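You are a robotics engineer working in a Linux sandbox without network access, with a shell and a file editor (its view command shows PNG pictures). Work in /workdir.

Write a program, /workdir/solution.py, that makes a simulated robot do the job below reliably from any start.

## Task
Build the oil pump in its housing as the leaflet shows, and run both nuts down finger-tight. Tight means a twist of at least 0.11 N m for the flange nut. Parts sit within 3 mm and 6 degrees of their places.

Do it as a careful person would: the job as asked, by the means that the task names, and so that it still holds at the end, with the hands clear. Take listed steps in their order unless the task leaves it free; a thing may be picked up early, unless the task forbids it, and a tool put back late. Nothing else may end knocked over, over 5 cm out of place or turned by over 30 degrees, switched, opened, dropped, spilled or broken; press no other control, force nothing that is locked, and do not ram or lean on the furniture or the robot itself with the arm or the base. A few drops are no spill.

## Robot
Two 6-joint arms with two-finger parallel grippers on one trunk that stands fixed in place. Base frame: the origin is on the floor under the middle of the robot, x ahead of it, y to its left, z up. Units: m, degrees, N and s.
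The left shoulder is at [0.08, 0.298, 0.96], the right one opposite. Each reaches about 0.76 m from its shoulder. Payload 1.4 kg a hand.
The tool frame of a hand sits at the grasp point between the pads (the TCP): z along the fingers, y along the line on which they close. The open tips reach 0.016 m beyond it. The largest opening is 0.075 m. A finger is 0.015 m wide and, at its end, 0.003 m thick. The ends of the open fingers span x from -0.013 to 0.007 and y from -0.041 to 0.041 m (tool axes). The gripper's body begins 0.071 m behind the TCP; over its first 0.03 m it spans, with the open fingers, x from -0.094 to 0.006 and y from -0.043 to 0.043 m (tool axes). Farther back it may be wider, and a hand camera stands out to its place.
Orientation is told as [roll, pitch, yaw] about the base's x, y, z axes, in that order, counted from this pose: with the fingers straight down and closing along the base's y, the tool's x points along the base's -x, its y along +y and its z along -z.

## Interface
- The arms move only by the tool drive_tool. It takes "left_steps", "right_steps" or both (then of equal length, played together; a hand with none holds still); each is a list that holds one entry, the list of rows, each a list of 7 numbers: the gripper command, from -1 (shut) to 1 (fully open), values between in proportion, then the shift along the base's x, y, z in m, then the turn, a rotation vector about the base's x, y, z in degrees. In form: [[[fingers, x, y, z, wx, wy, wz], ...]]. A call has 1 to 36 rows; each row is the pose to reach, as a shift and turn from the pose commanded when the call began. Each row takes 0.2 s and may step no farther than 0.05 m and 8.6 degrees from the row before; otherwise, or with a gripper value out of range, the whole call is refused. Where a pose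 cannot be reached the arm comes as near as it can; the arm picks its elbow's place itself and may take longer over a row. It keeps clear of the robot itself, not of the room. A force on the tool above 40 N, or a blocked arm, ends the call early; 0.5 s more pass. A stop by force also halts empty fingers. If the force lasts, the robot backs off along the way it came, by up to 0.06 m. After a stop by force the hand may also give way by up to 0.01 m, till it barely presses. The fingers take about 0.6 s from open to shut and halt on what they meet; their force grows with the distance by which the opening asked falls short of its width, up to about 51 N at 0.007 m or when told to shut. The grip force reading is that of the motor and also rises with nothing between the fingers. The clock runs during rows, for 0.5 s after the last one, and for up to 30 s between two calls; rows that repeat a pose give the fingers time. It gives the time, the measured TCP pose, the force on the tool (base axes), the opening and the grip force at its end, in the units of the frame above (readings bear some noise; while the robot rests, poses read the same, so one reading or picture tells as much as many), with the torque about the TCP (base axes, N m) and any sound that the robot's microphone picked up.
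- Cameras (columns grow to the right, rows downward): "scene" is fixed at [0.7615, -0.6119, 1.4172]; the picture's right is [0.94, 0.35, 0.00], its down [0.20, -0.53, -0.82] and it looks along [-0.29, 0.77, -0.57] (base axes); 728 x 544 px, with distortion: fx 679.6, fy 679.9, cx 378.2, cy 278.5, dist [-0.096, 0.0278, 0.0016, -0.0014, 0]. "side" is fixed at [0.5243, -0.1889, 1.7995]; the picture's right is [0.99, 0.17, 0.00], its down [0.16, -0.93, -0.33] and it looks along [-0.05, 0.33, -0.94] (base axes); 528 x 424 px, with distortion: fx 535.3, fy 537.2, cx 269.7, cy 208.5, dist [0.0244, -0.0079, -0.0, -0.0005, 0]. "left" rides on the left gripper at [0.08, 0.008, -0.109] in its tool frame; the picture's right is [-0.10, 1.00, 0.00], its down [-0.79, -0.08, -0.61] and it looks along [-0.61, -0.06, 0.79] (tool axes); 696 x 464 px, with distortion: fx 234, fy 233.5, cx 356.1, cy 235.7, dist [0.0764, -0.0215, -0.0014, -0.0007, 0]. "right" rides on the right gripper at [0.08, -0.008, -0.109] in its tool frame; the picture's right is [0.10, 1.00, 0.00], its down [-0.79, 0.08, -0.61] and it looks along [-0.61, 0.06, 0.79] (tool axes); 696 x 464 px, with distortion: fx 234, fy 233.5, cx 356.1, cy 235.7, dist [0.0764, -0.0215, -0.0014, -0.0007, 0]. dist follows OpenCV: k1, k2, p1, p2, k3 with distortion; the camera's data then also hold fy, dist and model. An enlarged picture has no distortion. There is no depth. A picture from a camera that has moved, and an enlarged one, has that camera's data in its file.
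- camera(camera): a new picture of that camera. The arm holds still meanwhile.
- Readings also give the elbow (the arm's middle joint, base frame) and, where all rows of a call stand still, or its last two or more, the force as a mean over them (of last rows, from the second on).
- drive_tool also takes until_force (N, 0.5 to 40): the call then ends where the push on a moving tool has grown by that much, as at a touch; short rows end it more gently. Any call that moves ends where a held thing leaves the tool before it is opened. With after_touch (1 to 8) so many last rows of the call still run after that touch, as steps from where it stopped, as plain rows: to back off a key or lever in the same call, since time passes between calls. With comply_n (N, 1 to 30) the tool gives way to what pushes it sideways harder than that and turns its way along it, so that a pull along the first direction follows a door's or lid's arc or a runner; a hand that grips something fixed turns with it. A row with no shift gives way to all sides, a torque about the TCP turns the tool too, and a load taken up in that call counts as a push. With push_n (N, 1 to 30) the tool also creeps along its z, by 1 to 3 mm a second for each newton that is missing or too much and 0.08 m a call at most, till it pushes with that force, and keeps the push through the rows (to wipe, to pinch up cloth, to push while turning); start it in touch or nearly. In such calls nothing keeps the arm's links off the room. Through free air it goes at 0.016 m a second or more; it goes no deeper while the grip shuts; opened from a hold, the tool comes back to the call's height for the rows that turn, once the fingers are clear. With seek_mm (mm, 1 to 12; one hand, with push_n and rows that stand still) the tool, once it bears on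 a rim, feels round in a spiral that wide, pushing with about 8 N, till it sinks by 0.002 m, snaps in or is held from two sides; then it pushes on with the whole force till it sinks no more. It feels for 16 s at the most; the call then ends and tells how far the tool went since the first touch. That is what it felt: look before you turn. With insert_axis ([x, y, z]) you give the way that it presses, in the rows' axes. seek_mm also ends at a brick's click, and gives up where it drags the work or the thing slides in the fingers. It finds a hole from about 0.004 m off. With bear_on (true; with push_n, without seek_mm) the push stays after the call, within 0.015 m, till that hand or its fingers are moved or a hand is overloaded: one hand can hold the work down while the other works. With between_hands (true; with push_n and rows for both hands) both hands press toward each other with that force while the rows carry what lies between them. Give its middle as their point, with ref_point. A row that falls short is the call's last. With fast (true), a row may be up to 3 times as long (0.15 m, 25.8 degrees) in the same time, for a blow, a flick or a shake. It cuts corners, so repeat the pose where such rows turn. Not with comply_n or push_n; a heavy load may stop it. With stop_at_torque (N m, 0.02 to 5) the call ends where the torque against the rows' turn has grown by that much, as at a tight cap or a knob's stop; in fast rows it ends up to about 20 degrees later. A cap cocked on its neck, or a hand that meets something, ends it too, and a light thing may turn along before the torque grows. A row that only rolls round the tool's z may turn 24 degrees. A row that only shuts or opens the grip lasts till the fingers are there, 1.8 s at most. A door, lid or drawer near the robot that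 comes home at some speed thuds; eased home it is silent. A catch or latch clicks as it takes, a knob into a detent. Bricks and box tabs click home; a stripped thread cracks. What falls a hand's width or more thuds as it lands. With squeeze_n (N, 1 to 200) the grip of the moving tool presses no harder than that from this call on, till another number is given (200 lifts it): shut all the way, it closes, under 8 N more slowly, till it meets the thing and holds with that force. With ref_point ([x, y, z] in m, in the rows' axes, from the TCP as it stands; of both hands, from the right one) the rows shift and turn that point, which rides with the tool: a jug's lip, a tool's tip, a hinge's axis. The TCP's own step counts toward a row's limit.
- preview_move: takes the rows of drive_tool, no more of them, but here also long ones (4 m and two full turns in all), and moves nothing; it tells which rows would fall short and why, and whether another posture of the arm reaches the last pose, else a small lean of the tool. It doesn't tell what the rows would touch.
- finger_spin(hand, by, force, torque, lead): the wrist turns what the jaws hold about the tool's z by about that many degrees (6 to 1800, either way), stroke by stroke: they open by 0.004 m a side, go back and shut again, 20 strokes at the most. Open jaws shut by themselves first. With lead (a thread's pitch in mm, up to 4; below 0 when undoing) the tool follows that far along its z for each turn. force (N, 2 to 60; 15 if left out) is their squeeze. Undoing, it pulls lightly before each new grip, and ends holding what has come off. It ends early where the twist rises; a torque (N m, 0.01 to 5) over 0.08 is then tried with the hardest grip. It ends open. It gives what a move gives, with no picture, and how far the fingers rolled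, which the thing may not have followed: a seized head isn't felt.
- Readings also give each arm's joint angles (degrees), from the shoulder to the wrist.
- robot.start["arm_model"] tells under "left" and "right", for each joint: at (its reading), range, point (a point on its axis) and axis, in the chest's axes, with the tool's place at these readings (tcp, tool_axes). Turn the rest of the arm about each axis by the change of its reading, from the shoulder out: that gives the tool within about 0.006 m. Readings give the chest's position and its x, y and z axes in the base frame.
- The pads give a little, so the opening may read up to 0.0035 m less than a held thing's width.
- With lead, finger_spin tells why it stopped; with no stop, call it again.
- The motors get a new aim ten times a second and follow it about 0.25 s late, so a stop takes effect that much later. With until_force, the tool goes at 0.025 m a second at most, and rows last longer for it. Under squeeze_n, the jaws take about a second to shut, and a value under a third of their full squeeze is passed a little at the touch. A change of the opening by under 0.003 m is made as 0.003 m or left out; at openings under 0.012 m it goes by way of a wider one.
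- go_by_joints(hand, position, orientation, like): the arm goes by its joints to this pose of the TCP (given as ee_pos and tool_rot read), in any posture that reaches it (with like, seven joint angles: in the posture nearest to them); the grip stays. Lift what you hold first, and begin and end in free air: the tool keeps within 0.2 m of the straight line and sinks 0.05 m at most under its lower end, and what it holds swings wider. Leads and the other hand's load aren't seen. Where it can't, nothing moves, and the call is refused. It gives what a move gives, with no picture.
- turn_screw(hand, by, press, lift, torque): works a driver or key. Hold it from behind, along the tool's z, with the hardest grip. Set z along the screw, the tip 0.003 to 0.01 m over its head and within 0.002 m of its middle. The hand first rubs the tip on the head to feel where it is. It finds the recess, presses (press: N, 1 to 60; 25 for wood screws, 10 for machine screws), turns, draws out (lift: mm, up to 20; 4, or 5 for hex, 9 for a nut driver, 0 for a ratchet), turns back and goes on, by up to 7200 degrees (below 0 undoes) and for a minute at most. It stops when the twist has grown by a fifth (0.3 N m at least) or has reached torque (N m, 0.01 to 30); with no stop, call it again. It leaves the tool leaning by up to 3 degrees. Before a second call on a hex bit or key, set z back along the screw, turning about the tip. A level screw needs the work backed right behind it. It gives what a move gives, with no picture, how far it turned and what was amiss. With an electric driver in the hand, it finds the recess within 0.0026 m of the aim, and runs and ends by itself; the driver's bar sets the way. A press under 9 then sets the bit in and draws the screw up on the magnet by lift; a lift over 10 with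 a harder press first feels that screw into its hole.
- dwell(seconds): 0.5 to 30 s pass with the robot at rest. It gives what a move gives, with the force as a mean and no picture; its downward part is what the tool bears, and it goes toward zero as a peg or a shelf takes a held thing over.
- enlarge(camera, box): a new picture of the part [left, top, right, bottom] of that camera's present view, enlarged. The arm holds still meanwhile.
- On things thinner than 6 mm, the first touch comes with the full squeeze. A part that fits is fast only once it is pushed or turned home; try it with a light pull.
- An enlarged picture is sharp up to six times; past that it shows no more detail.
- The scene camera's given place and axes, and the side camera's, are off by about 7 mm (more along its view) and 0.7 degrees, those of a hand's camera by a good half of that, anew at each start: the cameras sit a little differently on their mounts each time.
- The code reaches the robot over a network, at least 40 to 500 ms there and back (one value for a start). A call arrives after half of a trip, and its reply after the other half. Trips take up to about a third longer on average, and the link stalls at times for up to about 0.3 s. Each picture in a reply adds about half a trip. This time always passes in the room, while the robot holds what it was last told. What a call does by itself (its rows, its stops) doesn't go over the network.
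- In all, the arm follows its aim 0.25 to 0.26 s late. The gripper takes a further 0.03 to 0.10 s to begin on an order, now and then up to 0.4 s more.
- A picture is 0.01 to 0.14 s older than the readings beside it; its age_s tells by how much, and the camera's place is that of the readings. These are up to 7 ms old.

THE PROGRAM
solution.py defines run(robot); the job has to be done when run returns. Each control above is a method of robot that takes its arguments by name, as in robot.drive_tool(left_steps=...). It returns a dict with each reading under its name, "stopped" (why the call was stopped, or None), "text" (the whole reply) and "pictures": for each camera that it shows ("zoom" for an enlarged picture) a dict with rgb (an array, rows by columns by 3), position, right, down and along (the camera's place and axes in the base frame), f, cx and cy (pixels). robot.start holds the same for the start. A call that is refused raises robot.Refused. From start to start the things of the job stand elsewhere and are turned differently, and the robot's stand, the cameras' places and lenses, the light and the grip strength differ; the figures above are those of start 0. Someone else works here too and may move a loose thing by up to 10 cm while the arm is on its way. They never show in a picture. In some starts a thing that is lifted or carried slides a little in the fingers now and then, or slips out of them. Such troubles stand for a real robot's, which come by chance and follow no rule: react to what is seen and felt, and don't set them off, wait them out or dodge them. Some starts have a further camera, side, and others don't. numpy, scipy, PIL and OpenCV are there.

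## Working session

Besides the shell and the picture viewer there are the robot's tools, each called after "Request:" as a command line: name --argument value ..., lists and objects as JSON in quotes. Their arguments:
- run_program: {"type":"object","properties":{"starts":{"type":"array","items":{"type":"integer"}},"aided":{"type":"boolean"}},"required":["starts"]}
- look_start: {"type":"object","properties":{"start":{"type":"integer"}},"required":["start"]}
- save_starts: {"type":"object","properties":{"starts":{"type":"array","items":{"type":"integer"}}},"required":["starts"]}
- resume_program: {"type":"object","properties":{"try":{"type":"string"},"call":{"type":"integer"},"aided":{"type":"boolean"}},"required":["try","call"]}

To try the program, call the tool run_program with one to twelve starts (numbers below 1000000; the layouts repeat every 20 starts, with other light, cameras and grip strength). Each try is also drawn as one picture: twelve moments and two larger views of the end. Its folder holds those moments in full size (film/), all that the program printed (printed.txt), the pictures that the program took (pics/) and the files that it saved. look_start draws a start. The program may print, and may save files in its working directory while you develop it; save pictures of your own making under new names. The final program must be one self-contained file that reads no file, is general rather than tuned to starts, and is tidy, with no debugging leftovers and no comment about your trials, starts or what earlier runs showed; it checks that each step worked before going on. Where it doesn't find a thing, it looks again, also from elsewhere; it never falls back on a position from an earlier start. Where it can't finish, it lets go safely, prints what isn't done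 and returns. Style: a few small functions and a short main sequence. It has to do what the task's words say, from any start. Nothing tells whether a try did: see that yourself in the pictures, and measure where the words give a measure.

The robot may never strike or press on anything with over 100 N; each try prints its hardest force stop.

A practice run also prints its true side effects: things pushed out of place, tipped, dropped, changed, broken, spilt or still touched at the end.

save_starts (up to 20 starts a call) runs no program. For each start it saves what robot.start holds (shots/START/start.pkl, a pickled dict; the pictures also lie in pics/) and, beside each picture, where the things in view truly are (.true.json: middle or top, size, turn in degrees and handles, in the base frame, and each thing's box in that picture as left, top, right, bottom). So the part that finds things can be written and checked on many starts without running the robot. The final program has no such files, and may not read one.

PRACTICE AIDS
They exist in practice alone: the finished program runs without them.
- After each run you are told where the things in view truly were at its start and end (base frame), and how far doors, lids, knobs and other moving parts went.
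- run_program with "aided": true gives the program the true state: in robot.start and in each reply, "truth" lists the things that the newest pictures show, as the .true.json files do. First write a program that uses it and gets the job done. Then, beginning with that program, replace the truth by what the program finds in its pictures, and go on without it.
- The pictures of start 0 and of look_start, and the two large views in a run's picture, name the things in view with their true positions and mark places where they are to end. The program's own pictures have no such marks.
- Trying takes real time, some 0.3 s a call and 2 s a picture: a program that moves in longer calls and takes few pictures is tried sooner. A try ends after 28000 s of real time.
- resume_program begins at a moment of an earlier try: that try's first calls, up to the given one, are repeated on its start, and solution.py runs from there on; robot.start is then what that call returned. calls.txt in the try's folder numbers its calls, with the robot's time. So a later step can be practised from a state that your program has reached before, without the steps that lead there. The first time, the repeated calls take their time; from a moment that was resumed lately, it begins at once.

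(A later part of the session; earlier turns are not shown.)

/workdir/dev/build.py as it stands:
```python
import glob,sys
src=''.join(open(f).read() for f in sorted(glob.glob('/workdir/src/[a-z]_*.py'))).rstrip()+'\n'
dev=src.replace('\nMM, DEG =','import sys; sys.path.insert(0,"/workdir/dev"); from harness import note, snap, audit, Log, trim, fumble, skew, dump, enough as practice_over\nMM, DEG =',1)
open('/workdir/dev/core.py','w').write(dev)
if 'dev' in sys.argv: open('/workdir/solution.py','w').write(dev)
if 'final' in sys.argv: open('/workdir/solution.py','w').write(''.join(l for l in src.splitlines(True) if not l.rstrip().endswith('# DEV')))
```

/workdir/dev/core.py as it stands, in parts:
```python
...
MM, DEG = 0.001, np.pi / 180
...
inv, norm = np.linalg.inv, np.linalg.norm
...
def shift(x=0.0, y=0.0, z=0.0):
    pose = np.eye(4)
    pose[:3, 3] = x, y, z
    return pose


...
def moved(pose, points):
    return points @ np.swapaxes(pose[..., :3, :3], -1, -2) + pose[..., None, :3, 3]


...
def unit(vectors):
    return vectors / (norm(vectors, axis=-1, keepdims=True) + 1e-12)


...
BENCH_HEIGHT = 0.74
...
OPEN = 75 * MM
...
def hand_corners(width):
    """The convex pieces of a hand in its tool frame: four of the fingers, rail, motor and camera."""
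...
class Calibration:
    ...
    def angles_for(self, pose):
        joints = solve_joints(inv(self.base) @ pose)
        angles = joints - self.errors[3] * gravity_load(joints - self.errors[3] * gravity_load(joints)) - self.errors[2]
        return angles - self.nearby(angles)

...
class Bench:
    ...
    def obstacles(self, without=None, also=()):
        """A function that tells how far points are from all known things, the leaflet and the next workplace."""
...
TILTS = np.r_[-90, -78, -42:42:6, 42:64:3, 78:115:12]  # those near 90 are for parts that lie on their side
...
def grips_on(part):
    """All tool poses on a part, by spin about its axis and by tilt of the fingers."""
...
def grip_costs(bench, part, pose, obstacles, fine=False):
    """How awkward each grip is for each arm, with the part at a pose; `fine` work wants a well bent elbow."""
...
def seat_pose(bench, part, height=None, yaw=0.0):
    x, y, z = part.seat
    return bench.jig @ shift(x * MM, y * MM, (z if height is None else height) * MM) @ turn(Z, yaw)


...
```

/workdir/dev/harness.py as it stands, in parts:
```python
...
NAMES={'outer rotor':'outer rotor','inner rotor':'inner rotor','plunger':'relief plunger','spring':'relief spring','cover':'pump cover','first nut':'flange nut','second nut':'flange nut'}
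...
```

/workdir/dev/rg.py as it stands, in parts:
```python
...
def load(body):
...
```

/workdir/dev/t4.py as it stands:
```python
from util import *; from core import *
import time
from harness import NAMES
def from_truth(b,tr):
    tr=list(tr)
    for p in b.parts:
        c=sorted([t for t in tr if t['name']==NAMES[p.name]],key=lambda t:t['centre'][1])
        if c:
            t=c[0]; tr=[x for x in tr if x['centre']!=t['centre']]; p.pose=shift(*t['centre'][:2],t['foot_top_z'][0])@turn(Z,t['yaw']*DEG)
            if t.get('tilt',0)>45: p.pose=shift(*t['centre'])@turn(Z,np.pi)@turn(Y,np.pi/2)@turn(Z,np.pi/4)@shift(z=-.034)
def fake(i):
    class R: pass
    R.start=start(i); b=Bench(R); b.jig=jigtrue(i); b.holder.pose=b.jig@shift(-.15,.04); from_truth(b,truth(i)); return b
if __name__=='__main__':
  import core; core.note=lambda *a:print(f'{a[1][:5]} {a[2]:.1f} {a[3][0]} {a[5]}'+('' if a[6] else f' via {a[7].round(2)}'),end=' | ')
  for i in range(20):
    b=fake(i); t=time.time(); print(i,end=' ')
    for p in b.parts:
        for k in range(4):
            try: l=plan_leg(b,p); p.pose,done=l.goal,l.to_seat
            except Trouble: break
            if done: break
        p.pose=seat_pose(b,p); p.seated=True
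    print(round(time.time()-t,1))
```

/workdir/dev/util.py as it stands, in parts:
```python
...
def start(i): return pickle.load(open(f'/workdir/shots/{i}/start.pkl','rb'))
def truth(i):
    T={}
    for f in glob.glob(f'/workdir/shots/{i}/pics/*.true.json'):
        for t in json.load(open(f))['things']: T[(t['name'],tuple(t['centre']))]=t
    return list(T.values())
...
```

Request:
run_program --starts '[720,721,723,726,729,730,731,732,733,734,736,739]'

```text
start 720: the program ran to its end; ended at 1526 s after 697 calls; force stops 0; side effects: none; picture: runs/038_start720/film.png
truly, at the start (base frame, m): outer rotor middle [0.551, 0.341, 0.75], turned 132.0 degrees; inner rotor middle [0.457, 0.005, 0.774], turned -114.0 degrees; relief plunger middle [0.368, 0.198, 0.75], turned 29.0 degrees; relief spring middle [0.385, 0.444, 0.751], turned -139.0 degrees; pump cover middle [0.679, 0.012, 0.752], turned 45.0 degrees; flange nut middle [0.62, 0.153, 0.745], turned -19.0 degrees; flange nut middle [0.529, 0.1, 0.745], turned -14.0 degrees
truly, at the end (base frame, m): inner rotor middle [0.532, 0.203, 0.79], turned -45.0 degrees; pump cover middle [0.53, 0.206, 0.796], turned -45.0 degrees; flange nut middle [0.485, 0.226, 0.796], turned -3.0 degrees; flange nut middle [0.576, 0.184, 0.796], turned -63.0 degrees
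Setback: something has been moved
The pump is built and both nuts are tight.

start 721: the program ran to its end; ended at 1567 s after 686 calls; force stops 0; side effects: none; picture: runs/038_start721/film.png
truly, at the start (base frame, m): outer rotor middle [0.411, 0.26, 0.75], turned 93.0 degrees; inner rotor middle [0.464, -0.094, 0.782], turned 129.0 degrees; relief plunger middle [0.526, 0.202, 0.75], turned -106.0 degrees; relief spring middle [0.473, 0.065, 0.751], turned 155.0 degrees; pump cover middle [0.493, -0.204, 0.752], turned -98.0 degrees; flange nut middle [0.654, -0.085, 0.745], turned -40.0 degrees; flange nut middle [0.442, 0.02, 0.745], turned 32.0 degrees; panel cover middle [0.49, -0.47, 0.768], turned -90.0 degrees; fan relay middle [0.63, -0.444, 0.764], turned -90.0 degrees; fan relay middle [0.63, -0.392, 0.764], turned -90.0 degrees; pump relay middle [0.63, -0.496, 0.764], turned -90.0 degrees; horn relay middle [0.63, -0.548, 0.764], turned -90.0 degrees
truly, at the end (base frame, m): inner rotor middle [0.52, -0.034, 0.79], turned 90.0 degrees; pump cover middle [0.519, -0.03, 0.796], turned -90.0 degrees; flange nut middle [0.537, -0.077, 0.796], turned -92.0 degrees; flange nut middle [0.503, 0.017, 0.796], turned -28.0 degrees; panel cover middle [0.49, -0.47, 0.768], turned -90.0 degrees; pump relay middle [0.63, -0.496, 0.764], turned -90.0 degrees; horn relay middle [0.63, -0.548, 0.764], turned -90.0 degrees; fan relay middle [0.63, -0.444, 0.764], turned -90.0 degrees; fan relay middle [0.63, -0.392, 0.764], turned -90.0 degrees
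The pump is built and both nuts are tight.

start 723: the program ran to its end; ended at 1486 s after 707 calls; force stops 0; side effects: none; picture: runs/038_start723/film.png
truly, at the start (base frame, m): outer rotor middle [0.394, 0.102, 0.75], turned 150.0 degrees; inner rotor middle [0.526, -0.206, 0.782], turned -60.0 degrees; relief plunger middle [0.461, 0.132, 0.75], turned -176.0 degrees; relief spring middle [0.642, -0.037, 0.751], turned 147.0 degrees; pump cover middle [0.479, -0.378, 0.752], turned -74.0 degrees; flange nut middle [0.351, -0.12, 0.745], turned -15.0 degrees; flange nut middle [0.51, -0.009, 0.745], turned 114.0 degrees; panel cover middle [0.49, -0.57, 0.768], turned -90.0 degrees
truly, at the end (base frame, m): inner rotor middle [0.52, -0.133, 0.79], turned -89.0 degrees; pump cover middle [0.52, -0.13, 0.796], turned -90.0 degrees; flange nut middle [0.537, -0.177, 0.796], turned -38.0 degrees; flange nut middle [0.503, -0.083, 0.796], turned 102.0 degrees; panel cover middle [0.49, -0.57, 0.768], turned -90.0 degrees; fan relay middle [0.63, -0.492, 0.764], turned -90.0 degrees; fan relay middle [0.63, -0.544, 0.764], turned -90.0 degrees; pump relay middle [0.63, -0.596, 0.764], turned -90.0 degrees; horn relay middle [0.63, -0.648, 0.764], turned -90.0 degrees
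The pump is built and both nuts are tight.

start 726: the program ran to its end; ended at 1495 s after 750 calls; force stops 0; side effects: none; picture: runs/038_start726/film.png
truly, at the start (base frame, m): outer rotor middle [0.581, -0.236, 0.75], turned -61.0 degrees; inner rotor middle [0.519, 0.189, 0.774], turned -170.0 degrees; relief plunger middle [0.437, -0.033, 0.75], turned 127.0 degrees; relief spring middle [0.4, 0.018, 0.751], turned 89.0 degrees; pump cover middle [0.4, -0.155, 0.752], turned 147.0 degrees; flange nut middle [0.556, -0.391, 0.745], turned 20.0 degrees; flange nut middle [0.516, -0.181, 0.745], turned 11.0 degrees; panel cover middle [0.49, -0.52, 0.768], turned -90.0 degrees; fan relay middle [0.63, -0.442, 0.764], turned -90.0 degrees
truly, at the end (base frame, m): inner rotor middle [0.52, -0.084, 0.79], turned 180.0 degrees; pump cover middle [0.52, -0.08, 0.796], turned -90.0 degrees; flange nut middle [0.503, -0.033, 0.796], turned 109.0 degrees; flange nut middle [0.537, -0.127, 0.796], turned -72.0 degrees; panel cover middle [0.49, -0.52, 0.768], turned -90.0 degrees; fan relay middle [0.63, -0.494, 0.764], turned -90.0 degrees; fan relay middle [0.63, -0.442, 0.764], turned -90.0 degrees; pump relay middle [0.63, -0.546, 0.764], turned -90.0 degrees; horn relay middle [0.63, -0.598, 0.764], turned -90.0 degrees
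The pump is built and both nuts are tight.

start 729: the program ran to its end; ended at 1547 s after 690 calls; force stops 0; side effects: none; picture: runs/038_start729/film.png
truly, at the start (base frame, m): outer rotor middle [0.376, 0.038, 0.75], turned 9.0 degrees; inner rotor middle [0.351, -0.23, 0.774], turned 80.0 degrees; relief plunger middle [0.456, 0.03, 0.75], turned 48.0 degrees; relief spring middle [0.599, 0.089, 0.751], turned -173.0 degrees; pump cover middle [0.558, -0.301, 0.752], turned 29.0 degrees; flange nut middle [0.411, -0.279, 0.745], turned -135.0 degrees; flange nut middle [0.495, 0.002, 0.745], turned -64.0 degrees
truly, at the end (base frame, m): inner rotor middle [0.52, -0.134, 0.79], turned 89.0 degrees; pump cover middle [0.52, -0.13, 0.796], turned -90.0 degrees; flange nut middle [0.537, -0.177, 0.796], turned -159.0 degrees; flange nut middle [0.503, -0.083, 0.796], turned -65.0 degrees; panel cover middle [0.49, -0.57, 0.768], turned -90.0 degrees; fan relay middle [0.63, -0.492, 0.764], turned -90.0 degrees; fan relay middle [0.63, -0.544, 0.764], turned -90.0 degrees; pump relay middle [0.63, -0.596, 0.764], turned -90.0 degrees; horn relay middle [0.63, -0.648, 0.764], turned -90.0 degrees
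The pump is built and both nuts are tight.

start 730: the program ran to its end; ended at 1616 s after 788 calls; force stops 0; side effects: none; picture: runs/038_start730/film.png
truly, at the start (base frame, m): outer rotor middle [0.425, 0.131, 0.75], turned 42.0 degrees; inner rotor middle [0.349, -0.191, 0.774], turned -150.0 degrees; relief plunger middle [0.432, -0.232, 0.75], turned 155.0 degrees; relief spring middle [0.555, 0.11, 0.751], turned -142.0 degrees; pump cover middle [0.618, -0.259, 0.752], turned 84.0 degrees; flange nut middle [0.485, 0.031, 0.745], turned -112.0 degrees; flange nut middle [0.385, -0.298, 0.745], turned 1.0 degrees; panel cover middle [0.49, -0.57, 0.768], turned -90.0 degrees; fan relay middle [0.63, -0.492, 0.764], turned -90.0 degrees; fan relay middle [0.63, -0.544, 0.764], turned -90.0 degrees
truly, at the end (base frame, m): inner rotor middle [0.52, -0.134, 0.79], turned -180.0 degrees; pump cover middle [0.52, -0.13, 0.796], turned -91.0 degrees; flange nut middle [0.503, -0.083, 0.796], turned -138.0 degrees; flange nut middle [0.537, -0.177, 0.796], turned 20.0 degrees; panel cover middle [0.49, -0.57, 0.768], turned -90.0 degrees; fan relay middle [0.63, -0.492, 0.764], turned -90.0 degrees; fan relay middle [0.63, -0.544, 0.764], turned -90.0 degrees; pump relay middle [0.63, -0.596, 0.764], turned -90.0 degrees; horn relay middle [0.63, -0.648, 0.764], turned -90.0 degrees
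The pump is built and both nuts are tight.

start 731: the program ran to its end; ended at 1526 s after 736 calls; force stops 0; side effects: none; picture: runs/038_start731/film.png
truly, at the start (base frame, m): outer rotor middle [0.387, 0.219, 0.75], turned -143.0 degrees; inner rotor middle [0.536, 0.272, 0.774], turned 134.0 degrees; relief plunger middle [0.483, 0.341, 0.75], turned -141.0 degrees; relief spring middle [0.403, -0.076, 0.751], turned 120.0 degrees; pump cover middle [0.625, 0.007, 0.752], turned -88.0 degrees; flange nut middle [0.303, -0.189, 0.745], turned -73.0 degrees; flange nut middle [0.504, 0.157, 0.745], turned -178.0 degrees; panel cover middle [0.49, -0.42, 0.768], turned -90.0 degrees; fan relay middle [0.63, -0.394, 0.764], turned -90.0 degrees; pump relay middle [0.63, -0.446, 0.764], turned -90.0 degrees; fan relay middle [0.63, -0.342, 0.764], turned -90.0 degrees; horn relay middle [0.63, -0.498, 0.764], turned -90.0 degrees
truly, at the end (base frame, m): inner rotor middle [0.52, 0.016, 0.79], turned 90.0 degrees; pump cover middle [0.519, 0.02, 0.796], turned -90.0 degrees; flange nut middle [0.537, -0.027, 0.796], turned -22.0 degrees; flange nut middle [0.503, 0.067, 0.796], turned 156.0 degrees; panel cover middle [0.49, -0.42, 0.768], turned -90.0 degrees; horn relay middle [0.63, -0.498, 0.764], turned -90.0 degrees; pump relay middle [0.63, -0.446, 0.764], turned -90.0 degrees; fan relay middle [0.63, -0.394, 0.764], turned -90.0 degrees; fan relay middle [0.63, -0.342, 0.764], turned -90.0 degrees
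The pump is built and both nuts are tight.

start 732: the program ran to its end; ended at 1765 s after 996 calls; force stops 0; side effects: none; picture: runs/038_start732/film.png
truly, at the start (base frame, m): outer rotor middle [0.395, 0.156, 0.75], turned -50.0 degrees; inner rotor middle [0.288, 0.146, 0.774], turned 50.0 degrees; relief plunger middle [0.52, 0.31, 0.75], turned -32.0 degrees; relief spring middle [0.633, 0.197, 0.751], turned -94.0 degrees; pump cover middle [0.616, 0.005, 0.752], turned -84.0 degrees; flange nut middle [0.372, 0.085, 0.745], turned 59.0 degrees; flange nut middle [0.435, -0.007, 0.745], turned -46.0 degrees; panel cover middle [0.49, -0.37, 0.768], turned -90.0 degrees; pump relay middle [0.63, -0.396, 0.764], turned -90.0 degrees; horn relay middle [0.63, -0.448, 0.764], turned -90.0 degrees; fan relay middle [0.63, -0.344, 0.764], turned -90.0 degrees; fan relay middle [0.63, -0.292, 0.764], turned -90.0 degrees
truly, at the end (base frame, m): inner rotor middle [0.52, 0.066, 0.79], turned 91.0 degrees; pump cover middle [0.52, 0.069, 0.796], turned -90.0 degrees; flange nut middle [0.503, 0.117, 0.796], turned 54.0 degrees; flange nut middle [0.537, 0.023, 0.796], turned -70.0 degrees; panel cover middle [0.49, -0.37, 0.768], turned -90.0 degrees; horn relay middle [0.63, -0.448, 0.764], turned -90.0 degrees; pump relay middle [0.63, -0.396, 0.764], turned -90.0 degrees; fan relay middle [0.63, -0.344, 0.764], turned -90.0 degrees
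The pump is built and both nuts are tight.

start 733: the program ran to its end; ended at 1495 s after 670 calls; force stops 0; side effects: none; picture: runs/038_start733/film.png
truly, at the start (base frame, m): outer rotor middle [0.376, 0.196, 0.75], turned -31.0 degrees; inner rotor middle [0.638, -0.268, 0.774], turned -101.0 degrees; relief plunger middle [0.39, -0.024, 0.75], turned 54.0 degrees; relief spring middle [0.387, 0.299, 0.751], turned -111.0 degrees; pump cover middle [0.517, -0.178, 0.752], turned -130.0 degrees; flange nut middle [0.327, -0.098, 0.745], turned 93.0 degrees; flange nut middle [0.418, 0.063, 0.745], turned -71.0 degrees; panel cover middle [0.49, -0.47, 0.768], turned -90.0 degrees; fan relay middle [0.63, -0.444, 0.764], turned -90.0 degrees; pump relay middle [0.63, -0.496, 0.764], turned -90.0 degrees; fan relay middle [0.63, -0.392, 0.764], turned -90.0 degrees; horn relay middle [0.63, -0.548, 0.764], turned -90.0 degrees
truly, at the end (base frame, m): inner rotor middle [0.52, -0.034, 0.79], turned -90.0 degrees; pump cover middle [0.519, -0.03, 0.796], turned -90.0 degrees; flange nut middle [0.537, -0.077, 0.796], turned 38.0 degrees; flange nut middle [0.503, 0.017, 0.796], turned -81.0 degrees; panel cover middle [0.49, -0.47, 0.768], turned -90.0 degrees; pump relay middle [0.63, -0.496, 0.764], turned -90.0 degrees; fan relay middle [0.63, -0.444, 0.764], turned -90.0 degrees; horn relay middle [0.63, -0.548, 0.764], turned -90.0 degrees; fan relay middle [0.63, -0.392, 0.764], turned -90.0 degrees
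The pump is built and both nuts are tight.

start 734: the program ran to its end; ended at 1664 s after 830 calls; force stops 0; side effects: none; picture: runs/038_start734/film.png
truly, at the start (base frame, m): outer rotor middle [0.642, -0.073, 0.75], turned -111.0 degrees; inner rotor middle [0.474, 0.153, 0.753], turned -89.0 degrees; relief plunger middle [0.564, 0.196, 0.75], turned -156.0 degrees; relief spring middle [0.671, 0.027, 0.751], turned 116.0 degrees; pump cover middle [0.416, 0.043, 0.752], turned 76.0 degrees; flange nut middle [0.526, -0.233, 0.745], turned 8.0 degrees; flange nut middle [0.405, -0.3, 0.745], turned -98.0 degrees; panel cover middle [0.49, -0.47, 0.768], turned -90.0 degrees
truly, at the end (base frame, m): inner rotor middle [0.52, -0.034, 0.79], turned 0.0 degrees; pump cover middle [0.52, -0.03, 0.796], turned -90.0 degrees; flange nut middle [0.503, 0.017, 0.796], turned 58.0 degrees; flange nut middle [0.537, -0.077, 0.796], turned -80.0 degrees; panel cover middle [0.49, -0.47, 0.768], turned -90.0 degrees; pump relay middle [0.63, -0.496, 0.764], turned -90.0 degrees; horn relay middle [0.63, -0.548, 0.764], turned -90.0 degrees; fan relay middle [0.63, -0.444, 0.764], turned -90.0 degrees; fan relay middle [0.63, -0.392, 0.764], turned -90.0 degrees
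Setback: something has been moved
The pump is built and both nuts are tight.

start 736: the program ran to its end; ended at 1546 s after 732 calls; force stops 0; side effects: none; picture: runs/038_start736/film.png
truly, at the start (base frame, m): outer rotor middle [0.343, 0.042, 0.75], turned -83.0 degrees; inner rotor middle [0.466, 0.104, 0.774], turned 95.0 degrees; relief plunger middle [0.539, 0.214, 0.75], turned 86.0 degrees; relief spring middle [0.389, -0.095, 0.751], turned -44.0 degrees; pump cover middle [0.556, -0.23, 0.752], turned -74.0 degrees; flange nut middle [0.384, -0.135, 0.745], turned 53.0 degrees; flange nut middle [0.377, -0.299, 0.745], turned 33.0 degrees; panel cover middle [0.49, -0.52, 0.768], turned -90.0 degrees; fan relay middle [0.63, -0.442, 0.764], turned -90.0 degrees
truly, at the end (base frame, m): inner rotor middle [0.52, -0.084, 0.79], turned 90.0 degrees; pump cover middle [0.52, -0.081, 0.796], turned -90.0 degrees; flange nut middle [0.537, -0.127, 0.796], turned 43.0 degrees; flange nut middle [0.503, -0.033, 0.796], turned 62.0 degrees; panel cover middle [0.49, -0.52, 0.768], turned -90.0 degrees; fan relay middle [0.63, -0.494, 0.764], turned -90.0 degrees; fan relay middle [0.63, -0.442, 0.764], turned -90.0 degrees; pump relay middle [0.63, -0.546, 0.764], turned -90.0 degrees; horn relay middle [0.63, -0.598, 0.764], turned -90.0 degrees
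The pump is built and both nuts are tight.

start 739: the program ran to its end; ended at 1377 s after 738 calls; force stops 0; side effects: none; picture: runs/038_start739/film.png
truly, at the start (base frame, m): outer rotor middle [0.517, -0.06, 0.75], turned -69.0 degrees; inner rotor middle [0.44, 0.229, 0.774], turned -163.0 degrees; relief plunger middle [0.639, 0.235, 0.75], turned -161.0 degrees; relief spring middle [0.506, 0.259, 0.751], turned 17.0 degrees; pump cover middle [0.417, -0.171, 0.752], turned 0.0 degrees; flange nut middle [0.437, 0.076, 0.745], turned 40.0 degrees; flange nut middle [0.465, 0.169, 0.745], turned -9.0 degrees; panel cover middle [0.49, -0.37, 0.768], turned -90.0 degrees; horn relay middle [0.63, -0.448, 0.764], turned -90.0 degrees; pump relay middle [0.63, -0.396, 0.764], turned -90.0 degrees; fan relay middle [0.63, -0.344, 0.764], turned -90.0 degrees; fan relay middle [0.63, -0.292, 0.764], turned -90.0 degrees
truly, at the end (base frame, m): inner rotor middle [0.52, 0.067, 0.79], turned 179.0 degrees; pump cover middle [0.521, 0.07, 0.796], turned -90.0 degrees; flange nut middle [0.537, 0.023, 0.796], turned 46.0 degrees; flange nut middle [0.503, 0.117, 0.796], turned 21.0 degrees; panel cover middle [0.49, -0.37, 0.768], turned -90.0 degrees; horn relay middle [0.63, -0.448, 0.764], turned -90.0 degrees; pump relay middle [0.63, -0.396, 0.764], turned -90.0 degrees; fan relay middle [0.63, -0.344, 0.764], turned -90.0 degrees; fan relay middle [0.63, -0.292, 0.764], turned -90.0 degrees
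The pump is built and both nuts are tight.
```

```bash
cd /workdir; cmp solution.py dev/final38.py && echo same; ls dev/mode.json 2>&1; ls runs/038_start720 runs/038_start720/film; ls runs/038_start720/pics | wc -l; head -5 runs/038_start720/calls.txt; grep -nE "open\(|import " solution.py; grep -il -E "crack|thud" runs/038_*/calls.txt runs/038_*/printed.txt
```

```text
same
ls: cannot access 'dev/mode.json': No such file or directory
runs/038_start720:
calls.txt
film
film.png
pics
printed.txt
solution.py

runs/038_start720/film:
00_0s.png
01_49s.png
02_125s.png
03_187s.png
04_343s.png
05_496s.png
06_600s.png
07_701s.png
08_884s.png
09_1092s.png
10_1414s.png
11_1526s.png
474
1 0.2 s camera
2 1.5 s enlarge
3 2.6 s enlarge
4 3.8 s enlarge
5 4.4 s camera
7:import itertools
8:from dataclasses import dataclass
10:import cv2
11:import numpy as np
12:from scipy import ndimage
13:from scipy.spatial import ConvexHull, cKDTree
14:from scipy.spatial.transform import Rotation
```

View /workdir/runs/038_start734/film.png

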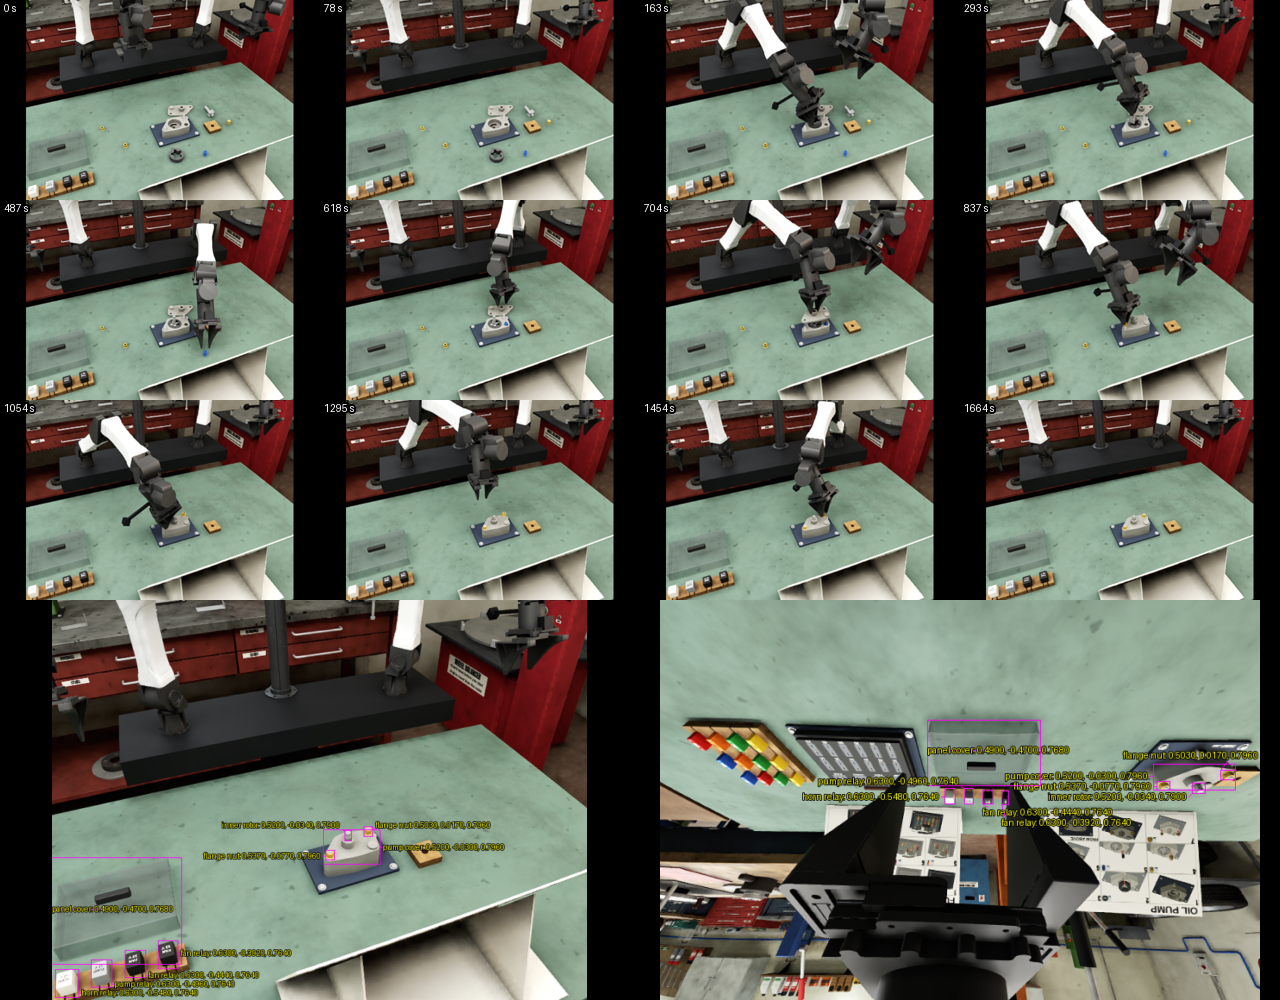

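Request:
run_program --starts '[722,724,725,727,728,735,737,738]'

```text
start 722: the program ran to its end; ended at 821 s after 529 calls; force stops 0; side effects: none; picture: runs/039_start722/film.png
truly, at the start (base frame, m): outer rotor middle [0.466, 0.297, 0.75], turned -8.0 degrees; inner rotor middle [0.667, -0.155, 0.774], turned -99.0 degrees; relief plunger middle [0.349, 0.234, 0.75], turned -141.0 degrees; relief spring middle [0.422, 0.015, 0.751], turned -177.0 degrees; pump cover middle [0.486, -0.189, 0.752], turned -45.0 degrees; flange nut middle [0.432, -0.092, 0.745], turned -58.0 degrees; flange nut middle [0.672, -0.068, 0.745], turned -92.0 degrees; panel cover middle [0.49, -0.47, 0.768], turned -90.0 degrees; fan relay middle [0.63, -0.444, 0.764], turned -90.0 degrees; pump relay middle [0.63, -0.496, 0.764], turned -90.0 degrees; fan relay middle [0.63, -0.392, 0.764], turned -90.0 degrees; horn relay middle [0.63, -0.548, 0.764], turned -90.0 degrees
truly, at the end (base frame, m): inner rotor middle [0.52, -0.033, 0.79], turned -90.0 degrees; pump cover middle [0.519, -0.03, 0.796], turned -90.0 degrees; flange nut middle [0.537, -0.077, 0.804], turned -66.0 degrees; flange nut middle [0.692, 0.006, 0.745], turned -83.0 degrees; panel cover middle [0.49, -0.47, 0.768], turned -90.0 degrees; pump relay middle [0.63, -0.496, 0.764], turned -90.0 degrees; fan relay middle [0.63, -0.444, 0.764], turned -90.0 degrees; horn relay middle [0.63, -0.548, 0.764], turned -90.0 degrees; fan relay middle [0.63, -0.392, 0.764], turned -90.0 degrees
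Setback: something has been moved
Setback: the second nut cannot be gripped where it is
Setback: the second nut cannot be gripped where it is
Setback: the second nut cannot be gripped where it is
Setback: the second nut cannot be gripped where it is
Setback: the second nut cannot be gripped where it is
Setback: the second nut cannot be gripped where it is
Setback: the second nut cannot be gripped where it is
Setback: the second nut cannot be gripped where it is
Setback: the second nut cannot be gripped where it is
Setback: the second nut cannot be gripped where it is
Setback: the second nut cannot be gripped where it is
Not done: fit the second nut, tighten the first nut, tighten the second nut.

start 724: the program ran to its end; ended at 1432 s after 726 calls; force stops 0; side effects: none; picture: runs/039_start724/film.png
truly, at the start (base frame, m): outer rotor middle [0.57, 0.186, 0.75], turned -2.0 degrees; inner rotor middle [0.531, -0.208, 0.782], turned 28.0 degrees; relief plunger middle [0.517, 0.078, 0.75], turned 1.0 degrees; relief spring middle [0.661, 0.057, 0.751], turned 6.0 degrees; pump cover middle [0.439, -0.014, 0.752], turned -31.0 degrees; flange nut middle [0.569, -0.339, 0.745], turned 43.0 degrees; flange nut middle [0.618, -0.21, 0.745], turned -73.0 degrees; panel cover middle [0.49, -0.57, 0.768], turned -90.0 degrees; fan relay middle [0.63, -0.492, 0.764], turned -90.0 degrees
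truly, at the end (base frame, m): inner rotor middle [0.52, -0.134, 0.79], turned 0.0 degrees; pump cover middle [0.52, -0.13, 0.796], turned -90.0 degrees; flange nut middle [0.537, -0.177, 0.796], turned 23.0 degrees; flange nut middle [0.503, -0.083, 0.796], turned -78.0 degrees; panel cover middle [0.49, -0.57, 0.768], turned -90.0 degrees; fan relay middle [0.63, -0.492, 0.764], turned -90.0 degrees; fan relay middle [0.63, -0.544, 0.764], turned -90.0 degrees; pump relay middle [0.63, -0.596, 0.764], turned -90.0 degrees; horn relay middle [0.63, -0.648, 0.764], turned -90.0 degrees
Setback: something has been moved
The pump is built and both nuts are tight.

start 725: the program ran to its end; ended at 1444 s after 726 calls; force stops 0; side effects: none; picture: runs/039_start725/film.png
truly, at the start (base frame, m): outer rotor middle [0.326, -0.222, 0.75], turned -73.0 degrees; inner rotor middle [0.508, -0.147, 0.774], turned 68.0 degrees; relief plunger middle [0.32, 0.2, 0.75], turned 140.0 degrees; relief spring middle [0.337, 0.16, 0.751], turned -63.0 degrees; pump cover middle [0.595, -0.183, 0.752], turned -96.0 degrees; flange nut middle [0.476, -0.224, 0.745], turned -100.0 degrees; flange nut middle [0.427, -0.206, 0.745], turned -17.0 degrees; panel cover middle [0.49, -0.47, 0.768], turned -90.0 degrees; fan relay middle [0.63, -0.392, 0.764], turned -90.0 degrees; fan relay middle [0.63, -0.444, 0.764], turned -90.0 degrees
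truly, at the end (base frame, m): inner rotor middle [0.52, -0.034, 0.79], turned 89.0 degrees; pump cover middle [0.519, -0.031, 0.796], turned -90.0 degrees; flange nut middle [0.537, -0.077, 0.796], turned -78.0 degrees; flange nut middle [0.503, 0.017, 0.796], turned -2.0 degrees; panel cover middle [0.49, -0.47, 0.768], turned -90.0 degrees; pump relay middle [0.63, -0.496, 0.764], turned -90.0 degrees; fan relay middle [0.63, -0.444, 0.764], turned -90.0 degrees; horn relay middle [0.63, -0.548, 0.764], turned -90.0 degrees; fan relay middle [0.63, -0.392, 0.764], turned -90.0 degrees
The pump is built and both nuts are tight.

start 727: the program ran to its end; ended at 1502 s after 815 calls; force stops 0; side effects: none; picture: runs/039_start727/film.png
truly, at the start (base frame, m): outer rotor middle [0.465, 0.148, 0.75], turned 137.0 degrees; inner rotor middle [0.411, 0.329, 0.774], turned -112.0 degrees; relief plunger middle [0.406, 0.261, 0.75], turned 122.0 degrees; relief spring middle [0.567, 0.286, 0.751], turned 136.0 degrees; pump cover middle [0.471, -0.137, 0.752], turned -109.0 degrees; flange nut middle [0.623, -0.198, 0.745], turned -93.0 degrees; flange nut middle [0.578, -0.194, 0.745], turned 106.0 degrees; panel cover middle [0.49, -0.42, 0.768], turned -90.0 degrees; pump relay middle [0.63, -0.446, 0.764], turned -90.0 degrees; horn relay middle [0.63, -0.498, 0.764], turned -90.0 degrees; fan relay middle [0.63, -0.394, 0.764], turned -90.0 degrees; fan relay middle [0.63, -0.342, 0.764], turned -90.0 degrees
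truly, at the end (base frame, m): inner rotor middle [0.52, 0.016, 0.79], turned 179.0 degrees; pump cover middle [0.519, 0.019, 0.796], turned -90.0 degrees; flange nut middle [0.503, 0.067, 0.796], turned -60.0 degrees; flange nut middle [0.537, -0.027, 0.796], turned 114.0 degrees; panel cover middle [0.49, -0.42, 0.768], turned -90.0 degrees; horn relay middle [0.63, -0.498, 0.764], turned -90.0 degrees; pump relay middle [0.63, -0.446, 0.764], turned -90.0 degrees; fan relay middle [0.63, -0.394, 0.764], turned -90.0 degrees; fan relay middle [0.63, -0.342, 0.764], turned -90.0 degrees
Setback: something has been moved
The pump is built and both nuts are tight.

start 728: the program ran to its end; ended at 1587 s after 787 calls; force stops 0; side effects: none; picture: runs/039_start728/film.png
truly, at the start (base frame, m): outer rotor middle [0.358, 0.14, 0.75], turned -106.0 degrees; inner rotor middle [0.669, -0.093, 0.774], turned -99.0 degrees; relief plunger middle [0.502, 0.146, 0.75], turned 104.0 degrees; relief spring middle [0.602, 0.022, 0.751], turned -113.0 degrees; pump cover middle [0.348, 0.024, 0.752], turned -50.0 degrees; flange nut middle [0.642, -0.157, 0.745], turned 82.0 degrees; flange nut middle [0.453, -0.034, 0.745], turned -123.0 degrees; panel cover middle [0.49, -0.47, 0.768], turned -90.0 degrees; fan relay middle [0.63, -0.444, 0.764], turned -90.0 degrees; fan relay middle [0.63, -0.392, 0.764], turned -90.0 degrees; pump relay middle [0.63, -0.496, 0.764], turned -90.0 degrees; horn relay middle [0.63, -0.548, 0.764], turned -90.0 degrees
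truly, at the end (base frame, m): inner rotor middle [0.52, -0.034, 0.79], turned -89.0 degrees; pump cover middle [0.519, -0.03, 0.796], turned -90.0 degrees; flange nut middle [0.537, -0.077, 0.796], turned 104.0 degrees; flange nut middle [0.503, 0.017, 0.796], turned -173.0 degrees; panel cover middle [0.49, -0.47, 0.768], turned -90.0 degrees; pump relay middle [0.63, -0.496, 0.764], turned -90.0 degrees; fan relay middle [0.63, -0.444, 0.764], turned -90.0 degrees; horn relay middle [0.63, -0.548, 0.764], turned -90.0 degrees; fan relay middle [0.63, -0.392, 0.764], turned -90.0 degrees
The pump is built and both nuts are tight.

start 735: the program ran to its end; ended at 1563 s after 833 calls; force stops 0; side effects: none; picture: runs/039_start735/film.png
truly, at the start (base frame, m): outer rotor middle [0.479, 0.214, 0.75], turned 144.0 degrees; inner rotor middle [0.467, -0.198, 0.774], turned 2.0 degrees; relief plunger middle [0.446, -0.15, 0.75], turned 145.0 degrees; relief spring middle [0.441, 0.063, 0.751], turned -171.0 degrees; pump cover middle [0.635, -0.137, 0.752], turned 155.0 degrees; flange nut middle [0.609, -0.263, 0.745], turned -156.0 degrees; flange nut middle [0.423, -0.099, 0.745], turned 116.0 degrees; panel cover middle [0.49, -0.47, 0.768], turned -90.0 degrees; fan relay middle [0.63, -0.392, 0.764], turned -90.0 degrees; fan relay middle [0.63, -0.444, 0.764], turned -90.0 degrees
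truly, at the end (base frame, m): inner rotor middle [0.52, -0.034, 0.79], turned 0.0 degrees; pump cover middle [0.519, -0.03, 0.796], turned -90.0 degrees; flange nut middle [0.503, 0.017, 0.796], turned -120.0 degrees; flange nut middle [0.537, -0.077, 0.796], turned 108.0 degrees; panel cover middle [0.49, -0.47, 0.768], turned -90.0 degrees; pump relay middle [0.63, -0.496, 0.764], turned -90.0 degrees; fan relay middle [0.63, -0.444, 0.764], turned -90.0 degrees; horn relay middle [0.63, -0.548, 0.764], turned -90.0 degrees; fan relay middle [0.63, -0.392, 0.764], turned -90.0 degrees
Setback: the cover is not seen in the hand
The pump is built and both nuts are tight.

start 737: the program ran to its end; ended at 2015 s after 1028 calls; force stops 0; side effects: none; picture: runs/039_start737/film.png
truly, at the start (base frame, m): outer rotor middle [0.419, -0.032, 0.75], turned -31.0 degrees; inner rotor middle [0.46, -0.173, 0.774], turned 154.0 degrees; relief plunger middle [0.486, 0.24, 0.75], turned 77.0 degrees; relief spring middle [0.571, 0.207, 0.751], turned 99.0 degrees; pump cover middle [0.568, -0.162, 0.752], turned -157.0 degrees; flange nut middle [0.435, -0.269, 0.745], turned 152.0 degrees; flange nut middle [0.344, -0.271, 0.745], turned 173.0 degrees; panel cover middle [0.49, -0.47, 0.768], turned -90.0 degrees; fan relay middle [0.63, -0.392, 0.764], turned -90.0 degrees; fan relay middle [0.63, -0.444, 0.764], turned -90.0 degrees
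truly, at the end (base frame, m): inner rotor middle [0.52, -0.034, 0.79], turned 180.0 degrees; pump cover middle [0.519, -0.031, 0.796], turned -90.0 degrees; flange nut middle [0.503, 0.017, 0.796], turned 179.0 degrees; flange nut middle [0.537, -0.077, 0.796], turned 159.0 degrees; panel cover middle [0.49, -0.47, 0.768], turned -90.0 degrees; pump relay middle [0.63, -0.496, 0.764], turned -90.0 degrees; fan relay middle [0.63, -0.444, 0.764], turned -90.0 degrees; horn relay middle [0.63, -0.548, 0.764], turned -90.0 degrees; fan relay middle [0.63, -0.392, 0.764], turned -90.0 degrees
Setback: the inner rotor is not seen in the hand
Setback: stopped in row 7 (right hand): the held thing left the tool; the commanded pose is now the measured one
Setback: the spring is not where it was
Setback: the spring is not where it was
Setback: the cover is not seen in the hand
The pump is built and both nuts are tight.

start 738: the program ran to its end; ended at 1715 s after 918 calls; force stops 0; side effects: none; picture: runs/039_start738/film.png
truly, at the start (base frame, m): outer rotor middle [0.628, 0.018, 0.75], turned 119.0 degrees; inner rotor middle [0.387, 0.196, 0.774], turned -36.0 degrees; relief plunger middle [0.449, 0.116, 0.75], turned -53.0 degrees; relief spring middle [0.455, -0.005, 0.751], turned 22.0 degrees; pump cover middle [0.46, -0.186, 0.752], turned 106.0 degrees; flange nut middle [0.443, 0.065, 0.745], turned 76.0 degrees; flange nut middle [0.406, 0.096, 0.745], turned 159.0 degrees; panel cover middle [0.49, -0.47, 0.768], turned -90.0 degrees
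truly, at the end (base frame, m): inner rotor middle [0.52, -0.033, 0.79], turned -92.0 degrees; pump cover middle [0.52, -0.03, 0.796], turned -90.0 degrees; flange nut middle [0.537, -0.077, 0.796], turned 105.0 degrees; flange nut middle [0.503, 0.017, 0.796], turned 164.0 degrees; panel cover middle [0.49, -0.47, 0.768], turned -90.0 degrees; pump relay middle [0.63, -0.496, 0.764], turned -90.0 degrees; horn relay middle [0.63, -0.548, 0.764], turned -90.0 degrees; fan relay middle [0.63, -0.444, 0.764], turned -90.0 degrees; fan relay middle [0.63, -0.392, 0.764], turned -90.0 degrees
Setback: the outer rotor is not where it was
Setback: the outer rotor is not where it was
The pump is built and both nuts are tight.
```

```bash
cd /workdir/dev; python build.py; cat > /tmp/r.py <<'E'
from t4 import *
import core
core.note=lambda *a:None
b=fake(2)
print({k:[(j['at'],j['range']) for j in v['joints']] if 'joints' in v else list(v) for k,v in b.robot.start['arm_model'].items() if k=='left'})
far=lambda pts,limit: np.full(pts.shape[:-1],limit)
d=unit(np.array([0.692-0.06,0.006-0.3]))
print('722 distance',np.hypot(0.632,0.294))
for p in b.parts[:6]:
    for r in np.arange(0.76,0.6,-0.002):
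        c=grip_costs(b,p,shift(*(np.array([0.06,0.3])+r*d),BENCH_HEIGHT),far)[0]
        if np.isfinite(c).any():
            s,t=np.unravel_index(c.argmin(),c.shape); T=shift(*(np.array([0.06,0.3])+r*d),BENCH_HEIGHT)@grips_on(p)[s,t]
            print(p.name,round(r,3),'tilt',TILTS[t],'cost',c.min().round(1),np.degrees(b.arms[0].model.angles_for(T)).round(1),'camera low',(moved(T,hand_corners(OPEN)[-1]*MM)[:,2].min()-BENCH_HEIGHT).round(4)); break
R=[]
for i in range(20):
    for t in truth(i):
        if t['name'] in NAMES.values(): R.append((round(min(np.hypot(t['centre'][0]-0.06,t['centre'][1]-s) for s in(.3,-.3)),3),i,t['name']))
print(sorted(R)[-10:])
E
PYTHONPATH=.:$PYTHONPATH python /tmp/r.py; python - <<'E'
import pickle
s=pickle.load(open('/workdir/shots/2/start.pkl','rb')); print(s['arm_model']['left'])
E
```

```text
{'left': ['at', 'range', 'point', 'axis', 'slides', 'tcp', 'tool_axes']}
722 distance 0.6970365844057255
outer rotor 0.696 tilt 51 cost 11.1 [-25.1  80.9 -55.  -76.9   0.9   0.7] camera low 0.0079
inner rotor 0.724 tilt 60 cost 6.0 [-25.2  80.8 -54.9 -85.9   1.    0.6] camera low 0.0126
plunger 0.696 tilt 51 cost 8.4 [-25.1  80.8 -54.9 -76.9   0.9   0.7] camera low 0.0084
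spring 0.696 tilt 51 cost 6.1 [-25.1  80.7 -54.9 -76.8   0.9   0.7] camera low 0.0094
cover 0.694 tilt 51 cost 6.1 [-25.   81.2 -56.3 -75.8   0.8   0.6] camera low 0.0114
first nut 0.686 tilt 48 cost 5.7 [-25.1  80.7 -55.3 -73.4   0.8   0.7] camera low 0.0102
[(np.float64(0.629), 12, 'pump cover'), (np.float64(0.632), 1, 'flange nut'), (np.float64(0.634), 18, 'outer rotor'), (np.float64(0.636), 11, 'pump cover'), (np.float64(0.639), 3, 'relief spring'), (np.float64(0.643), 8, 'inner rotor'), (np.float64(0.648), 4, 'relief spring'), (np.float64(0.654), 2, 'flange nut'), (np.float64(0.669), 14, 'relief spring'), (np.float64(0.683), 0, 'pump cover')]
{'at': [14.19, 10.39, 0.0, 92.98, 76.56, 89.93, 13.79], 'range': [[-148.0, 173.0], [-88.0, 118.0], [0.0, 0.0], [2.0, 175.0], [-88.0, 88.0], [2.0, 178.0], [-118.0, 118.0]], 'point': [[0.06, 0.3, -0.0409], [0.0794, 0.2951, 0.0], [0.0794, 0.2951, 0.0], [0.1255, 0.2834, 0.2597], [0.3701, 0.2216, 0.2614], [0.4085, 0.2119, 0.1875], [0.3702, 0.2215, 0.1521]], 'axis': [[0.0, 0.0, -1.0], [0.2451, 0.9695, 0.0], [0.0, 0.0, 0.0], [0.2451, 0.9695, 0.0], [0.2451, 0.9695, 0.0], [0.9695, -0.2451, 0.0014], [-0.0011, 0.0016, 1.0]], 'slides': [False, False, False, False, False, False, False], 'tcp': [0.3264, 0.2216, 0.0211], 'tool_axes': [[-1.0, 0.0069, -0.0011], [0.0069, 1.0, -0.0016], [0.0011, -0.0016, -1.0]]}
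```

View /workdir/runs/039_start722/film.png

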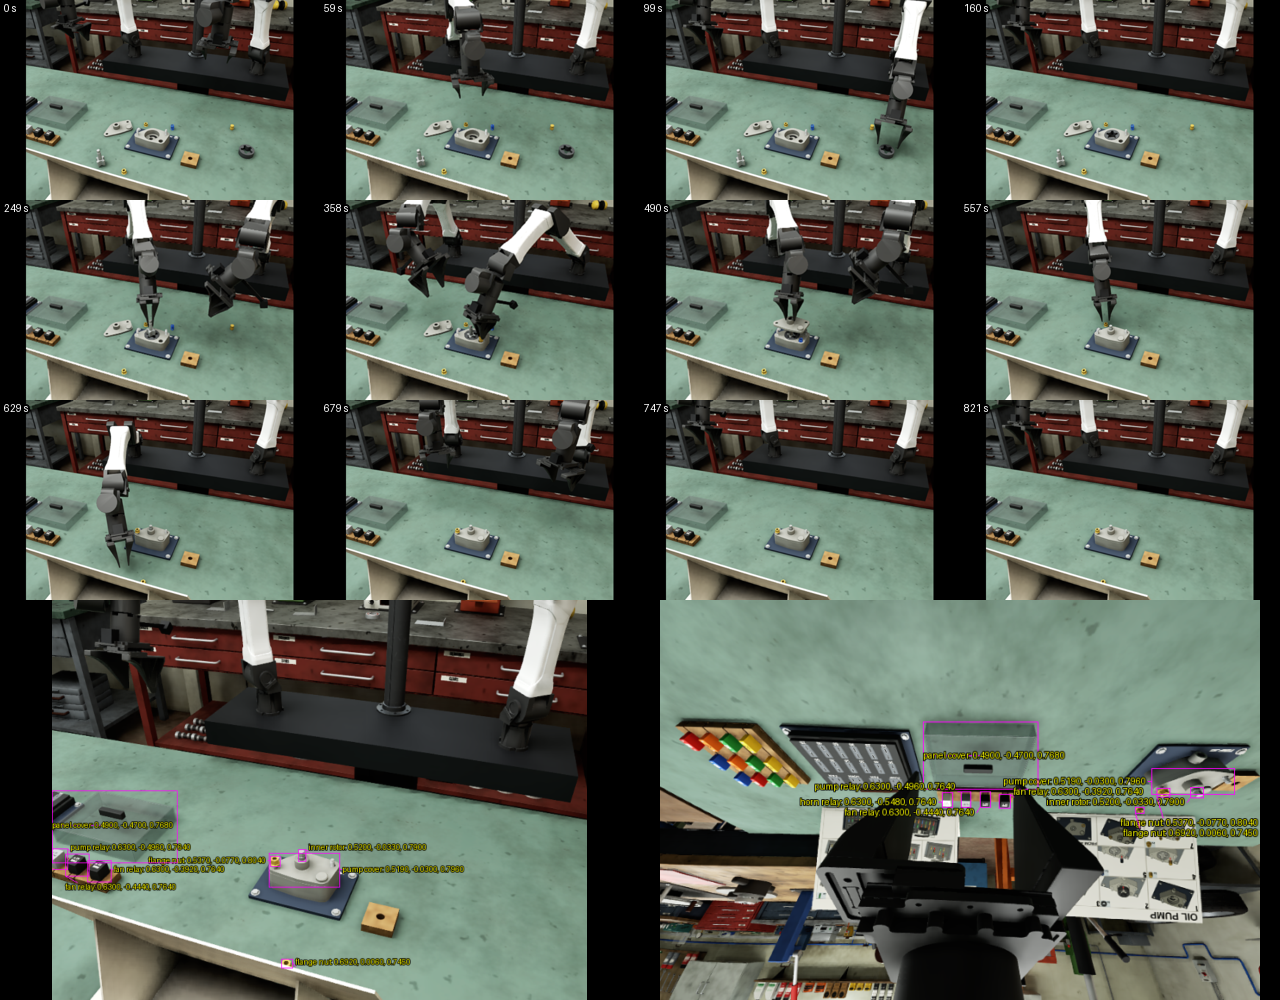

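```bash
cd /workdir/dev; cat > /tmp/r2.py <<'E'
from t4 import *
import core,sys
core.note=lambda *a:None
rng=np.random.default_rng(1); n=bad=0
for i in range(int(sys.argv[1]),20,2):
    b=fake(i)
    for p in b.parts:
        if p.pose is None: continue
        ob=b.obstacles(p); p0=p.pose; k=0
        for _ in range(200):
            a=rng.uniform(0,6.283); q=shift(*rng.uniform(.03,.1)*np.array([np.cos(a),np.sin(a)]))@p0
            pts=moved(q,p.body.skin); j=moved(inv(b.jig),pts)
            if q[0,3]>0.70 or q[0,3]<0.25 or ob(pts,0.03).min()<0.012 or ((abs(j[:,0])<.085)&(abs(j[:,1])<.058)).any(): continue
            n+=1; k+=1
            if not np.isfinite(grip_costs(b,p,q,ob)).any(): bad+=1; print(i,p.name,q[:2,3].round(3).tolist(),flush=True)
            if k==12: break
        p.pose=seat_pose(b,p); p.seated=True
print('total',n,'no grip',bad)
E
export OMP_NUM_THREADS=1; (PYTHONPATH=.:$PYTHONPATH timeout 560 python /tmp/r2.py 0 >/tmp/o1 2>&1 & PYTHONPATH=.:$PYTHONPATH timeout 560 python /tmp/r2.py 1 >/tmp/o2 2>&1; wait); cat /tmp/o1 /tmp/o2
```

```text
2 second nut [0.69, -0.001]
total 840 no grip 1
1 first nut [0.691, -0.031]
3 spring [0.688, -0.002]
total 840 no grip 2
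```

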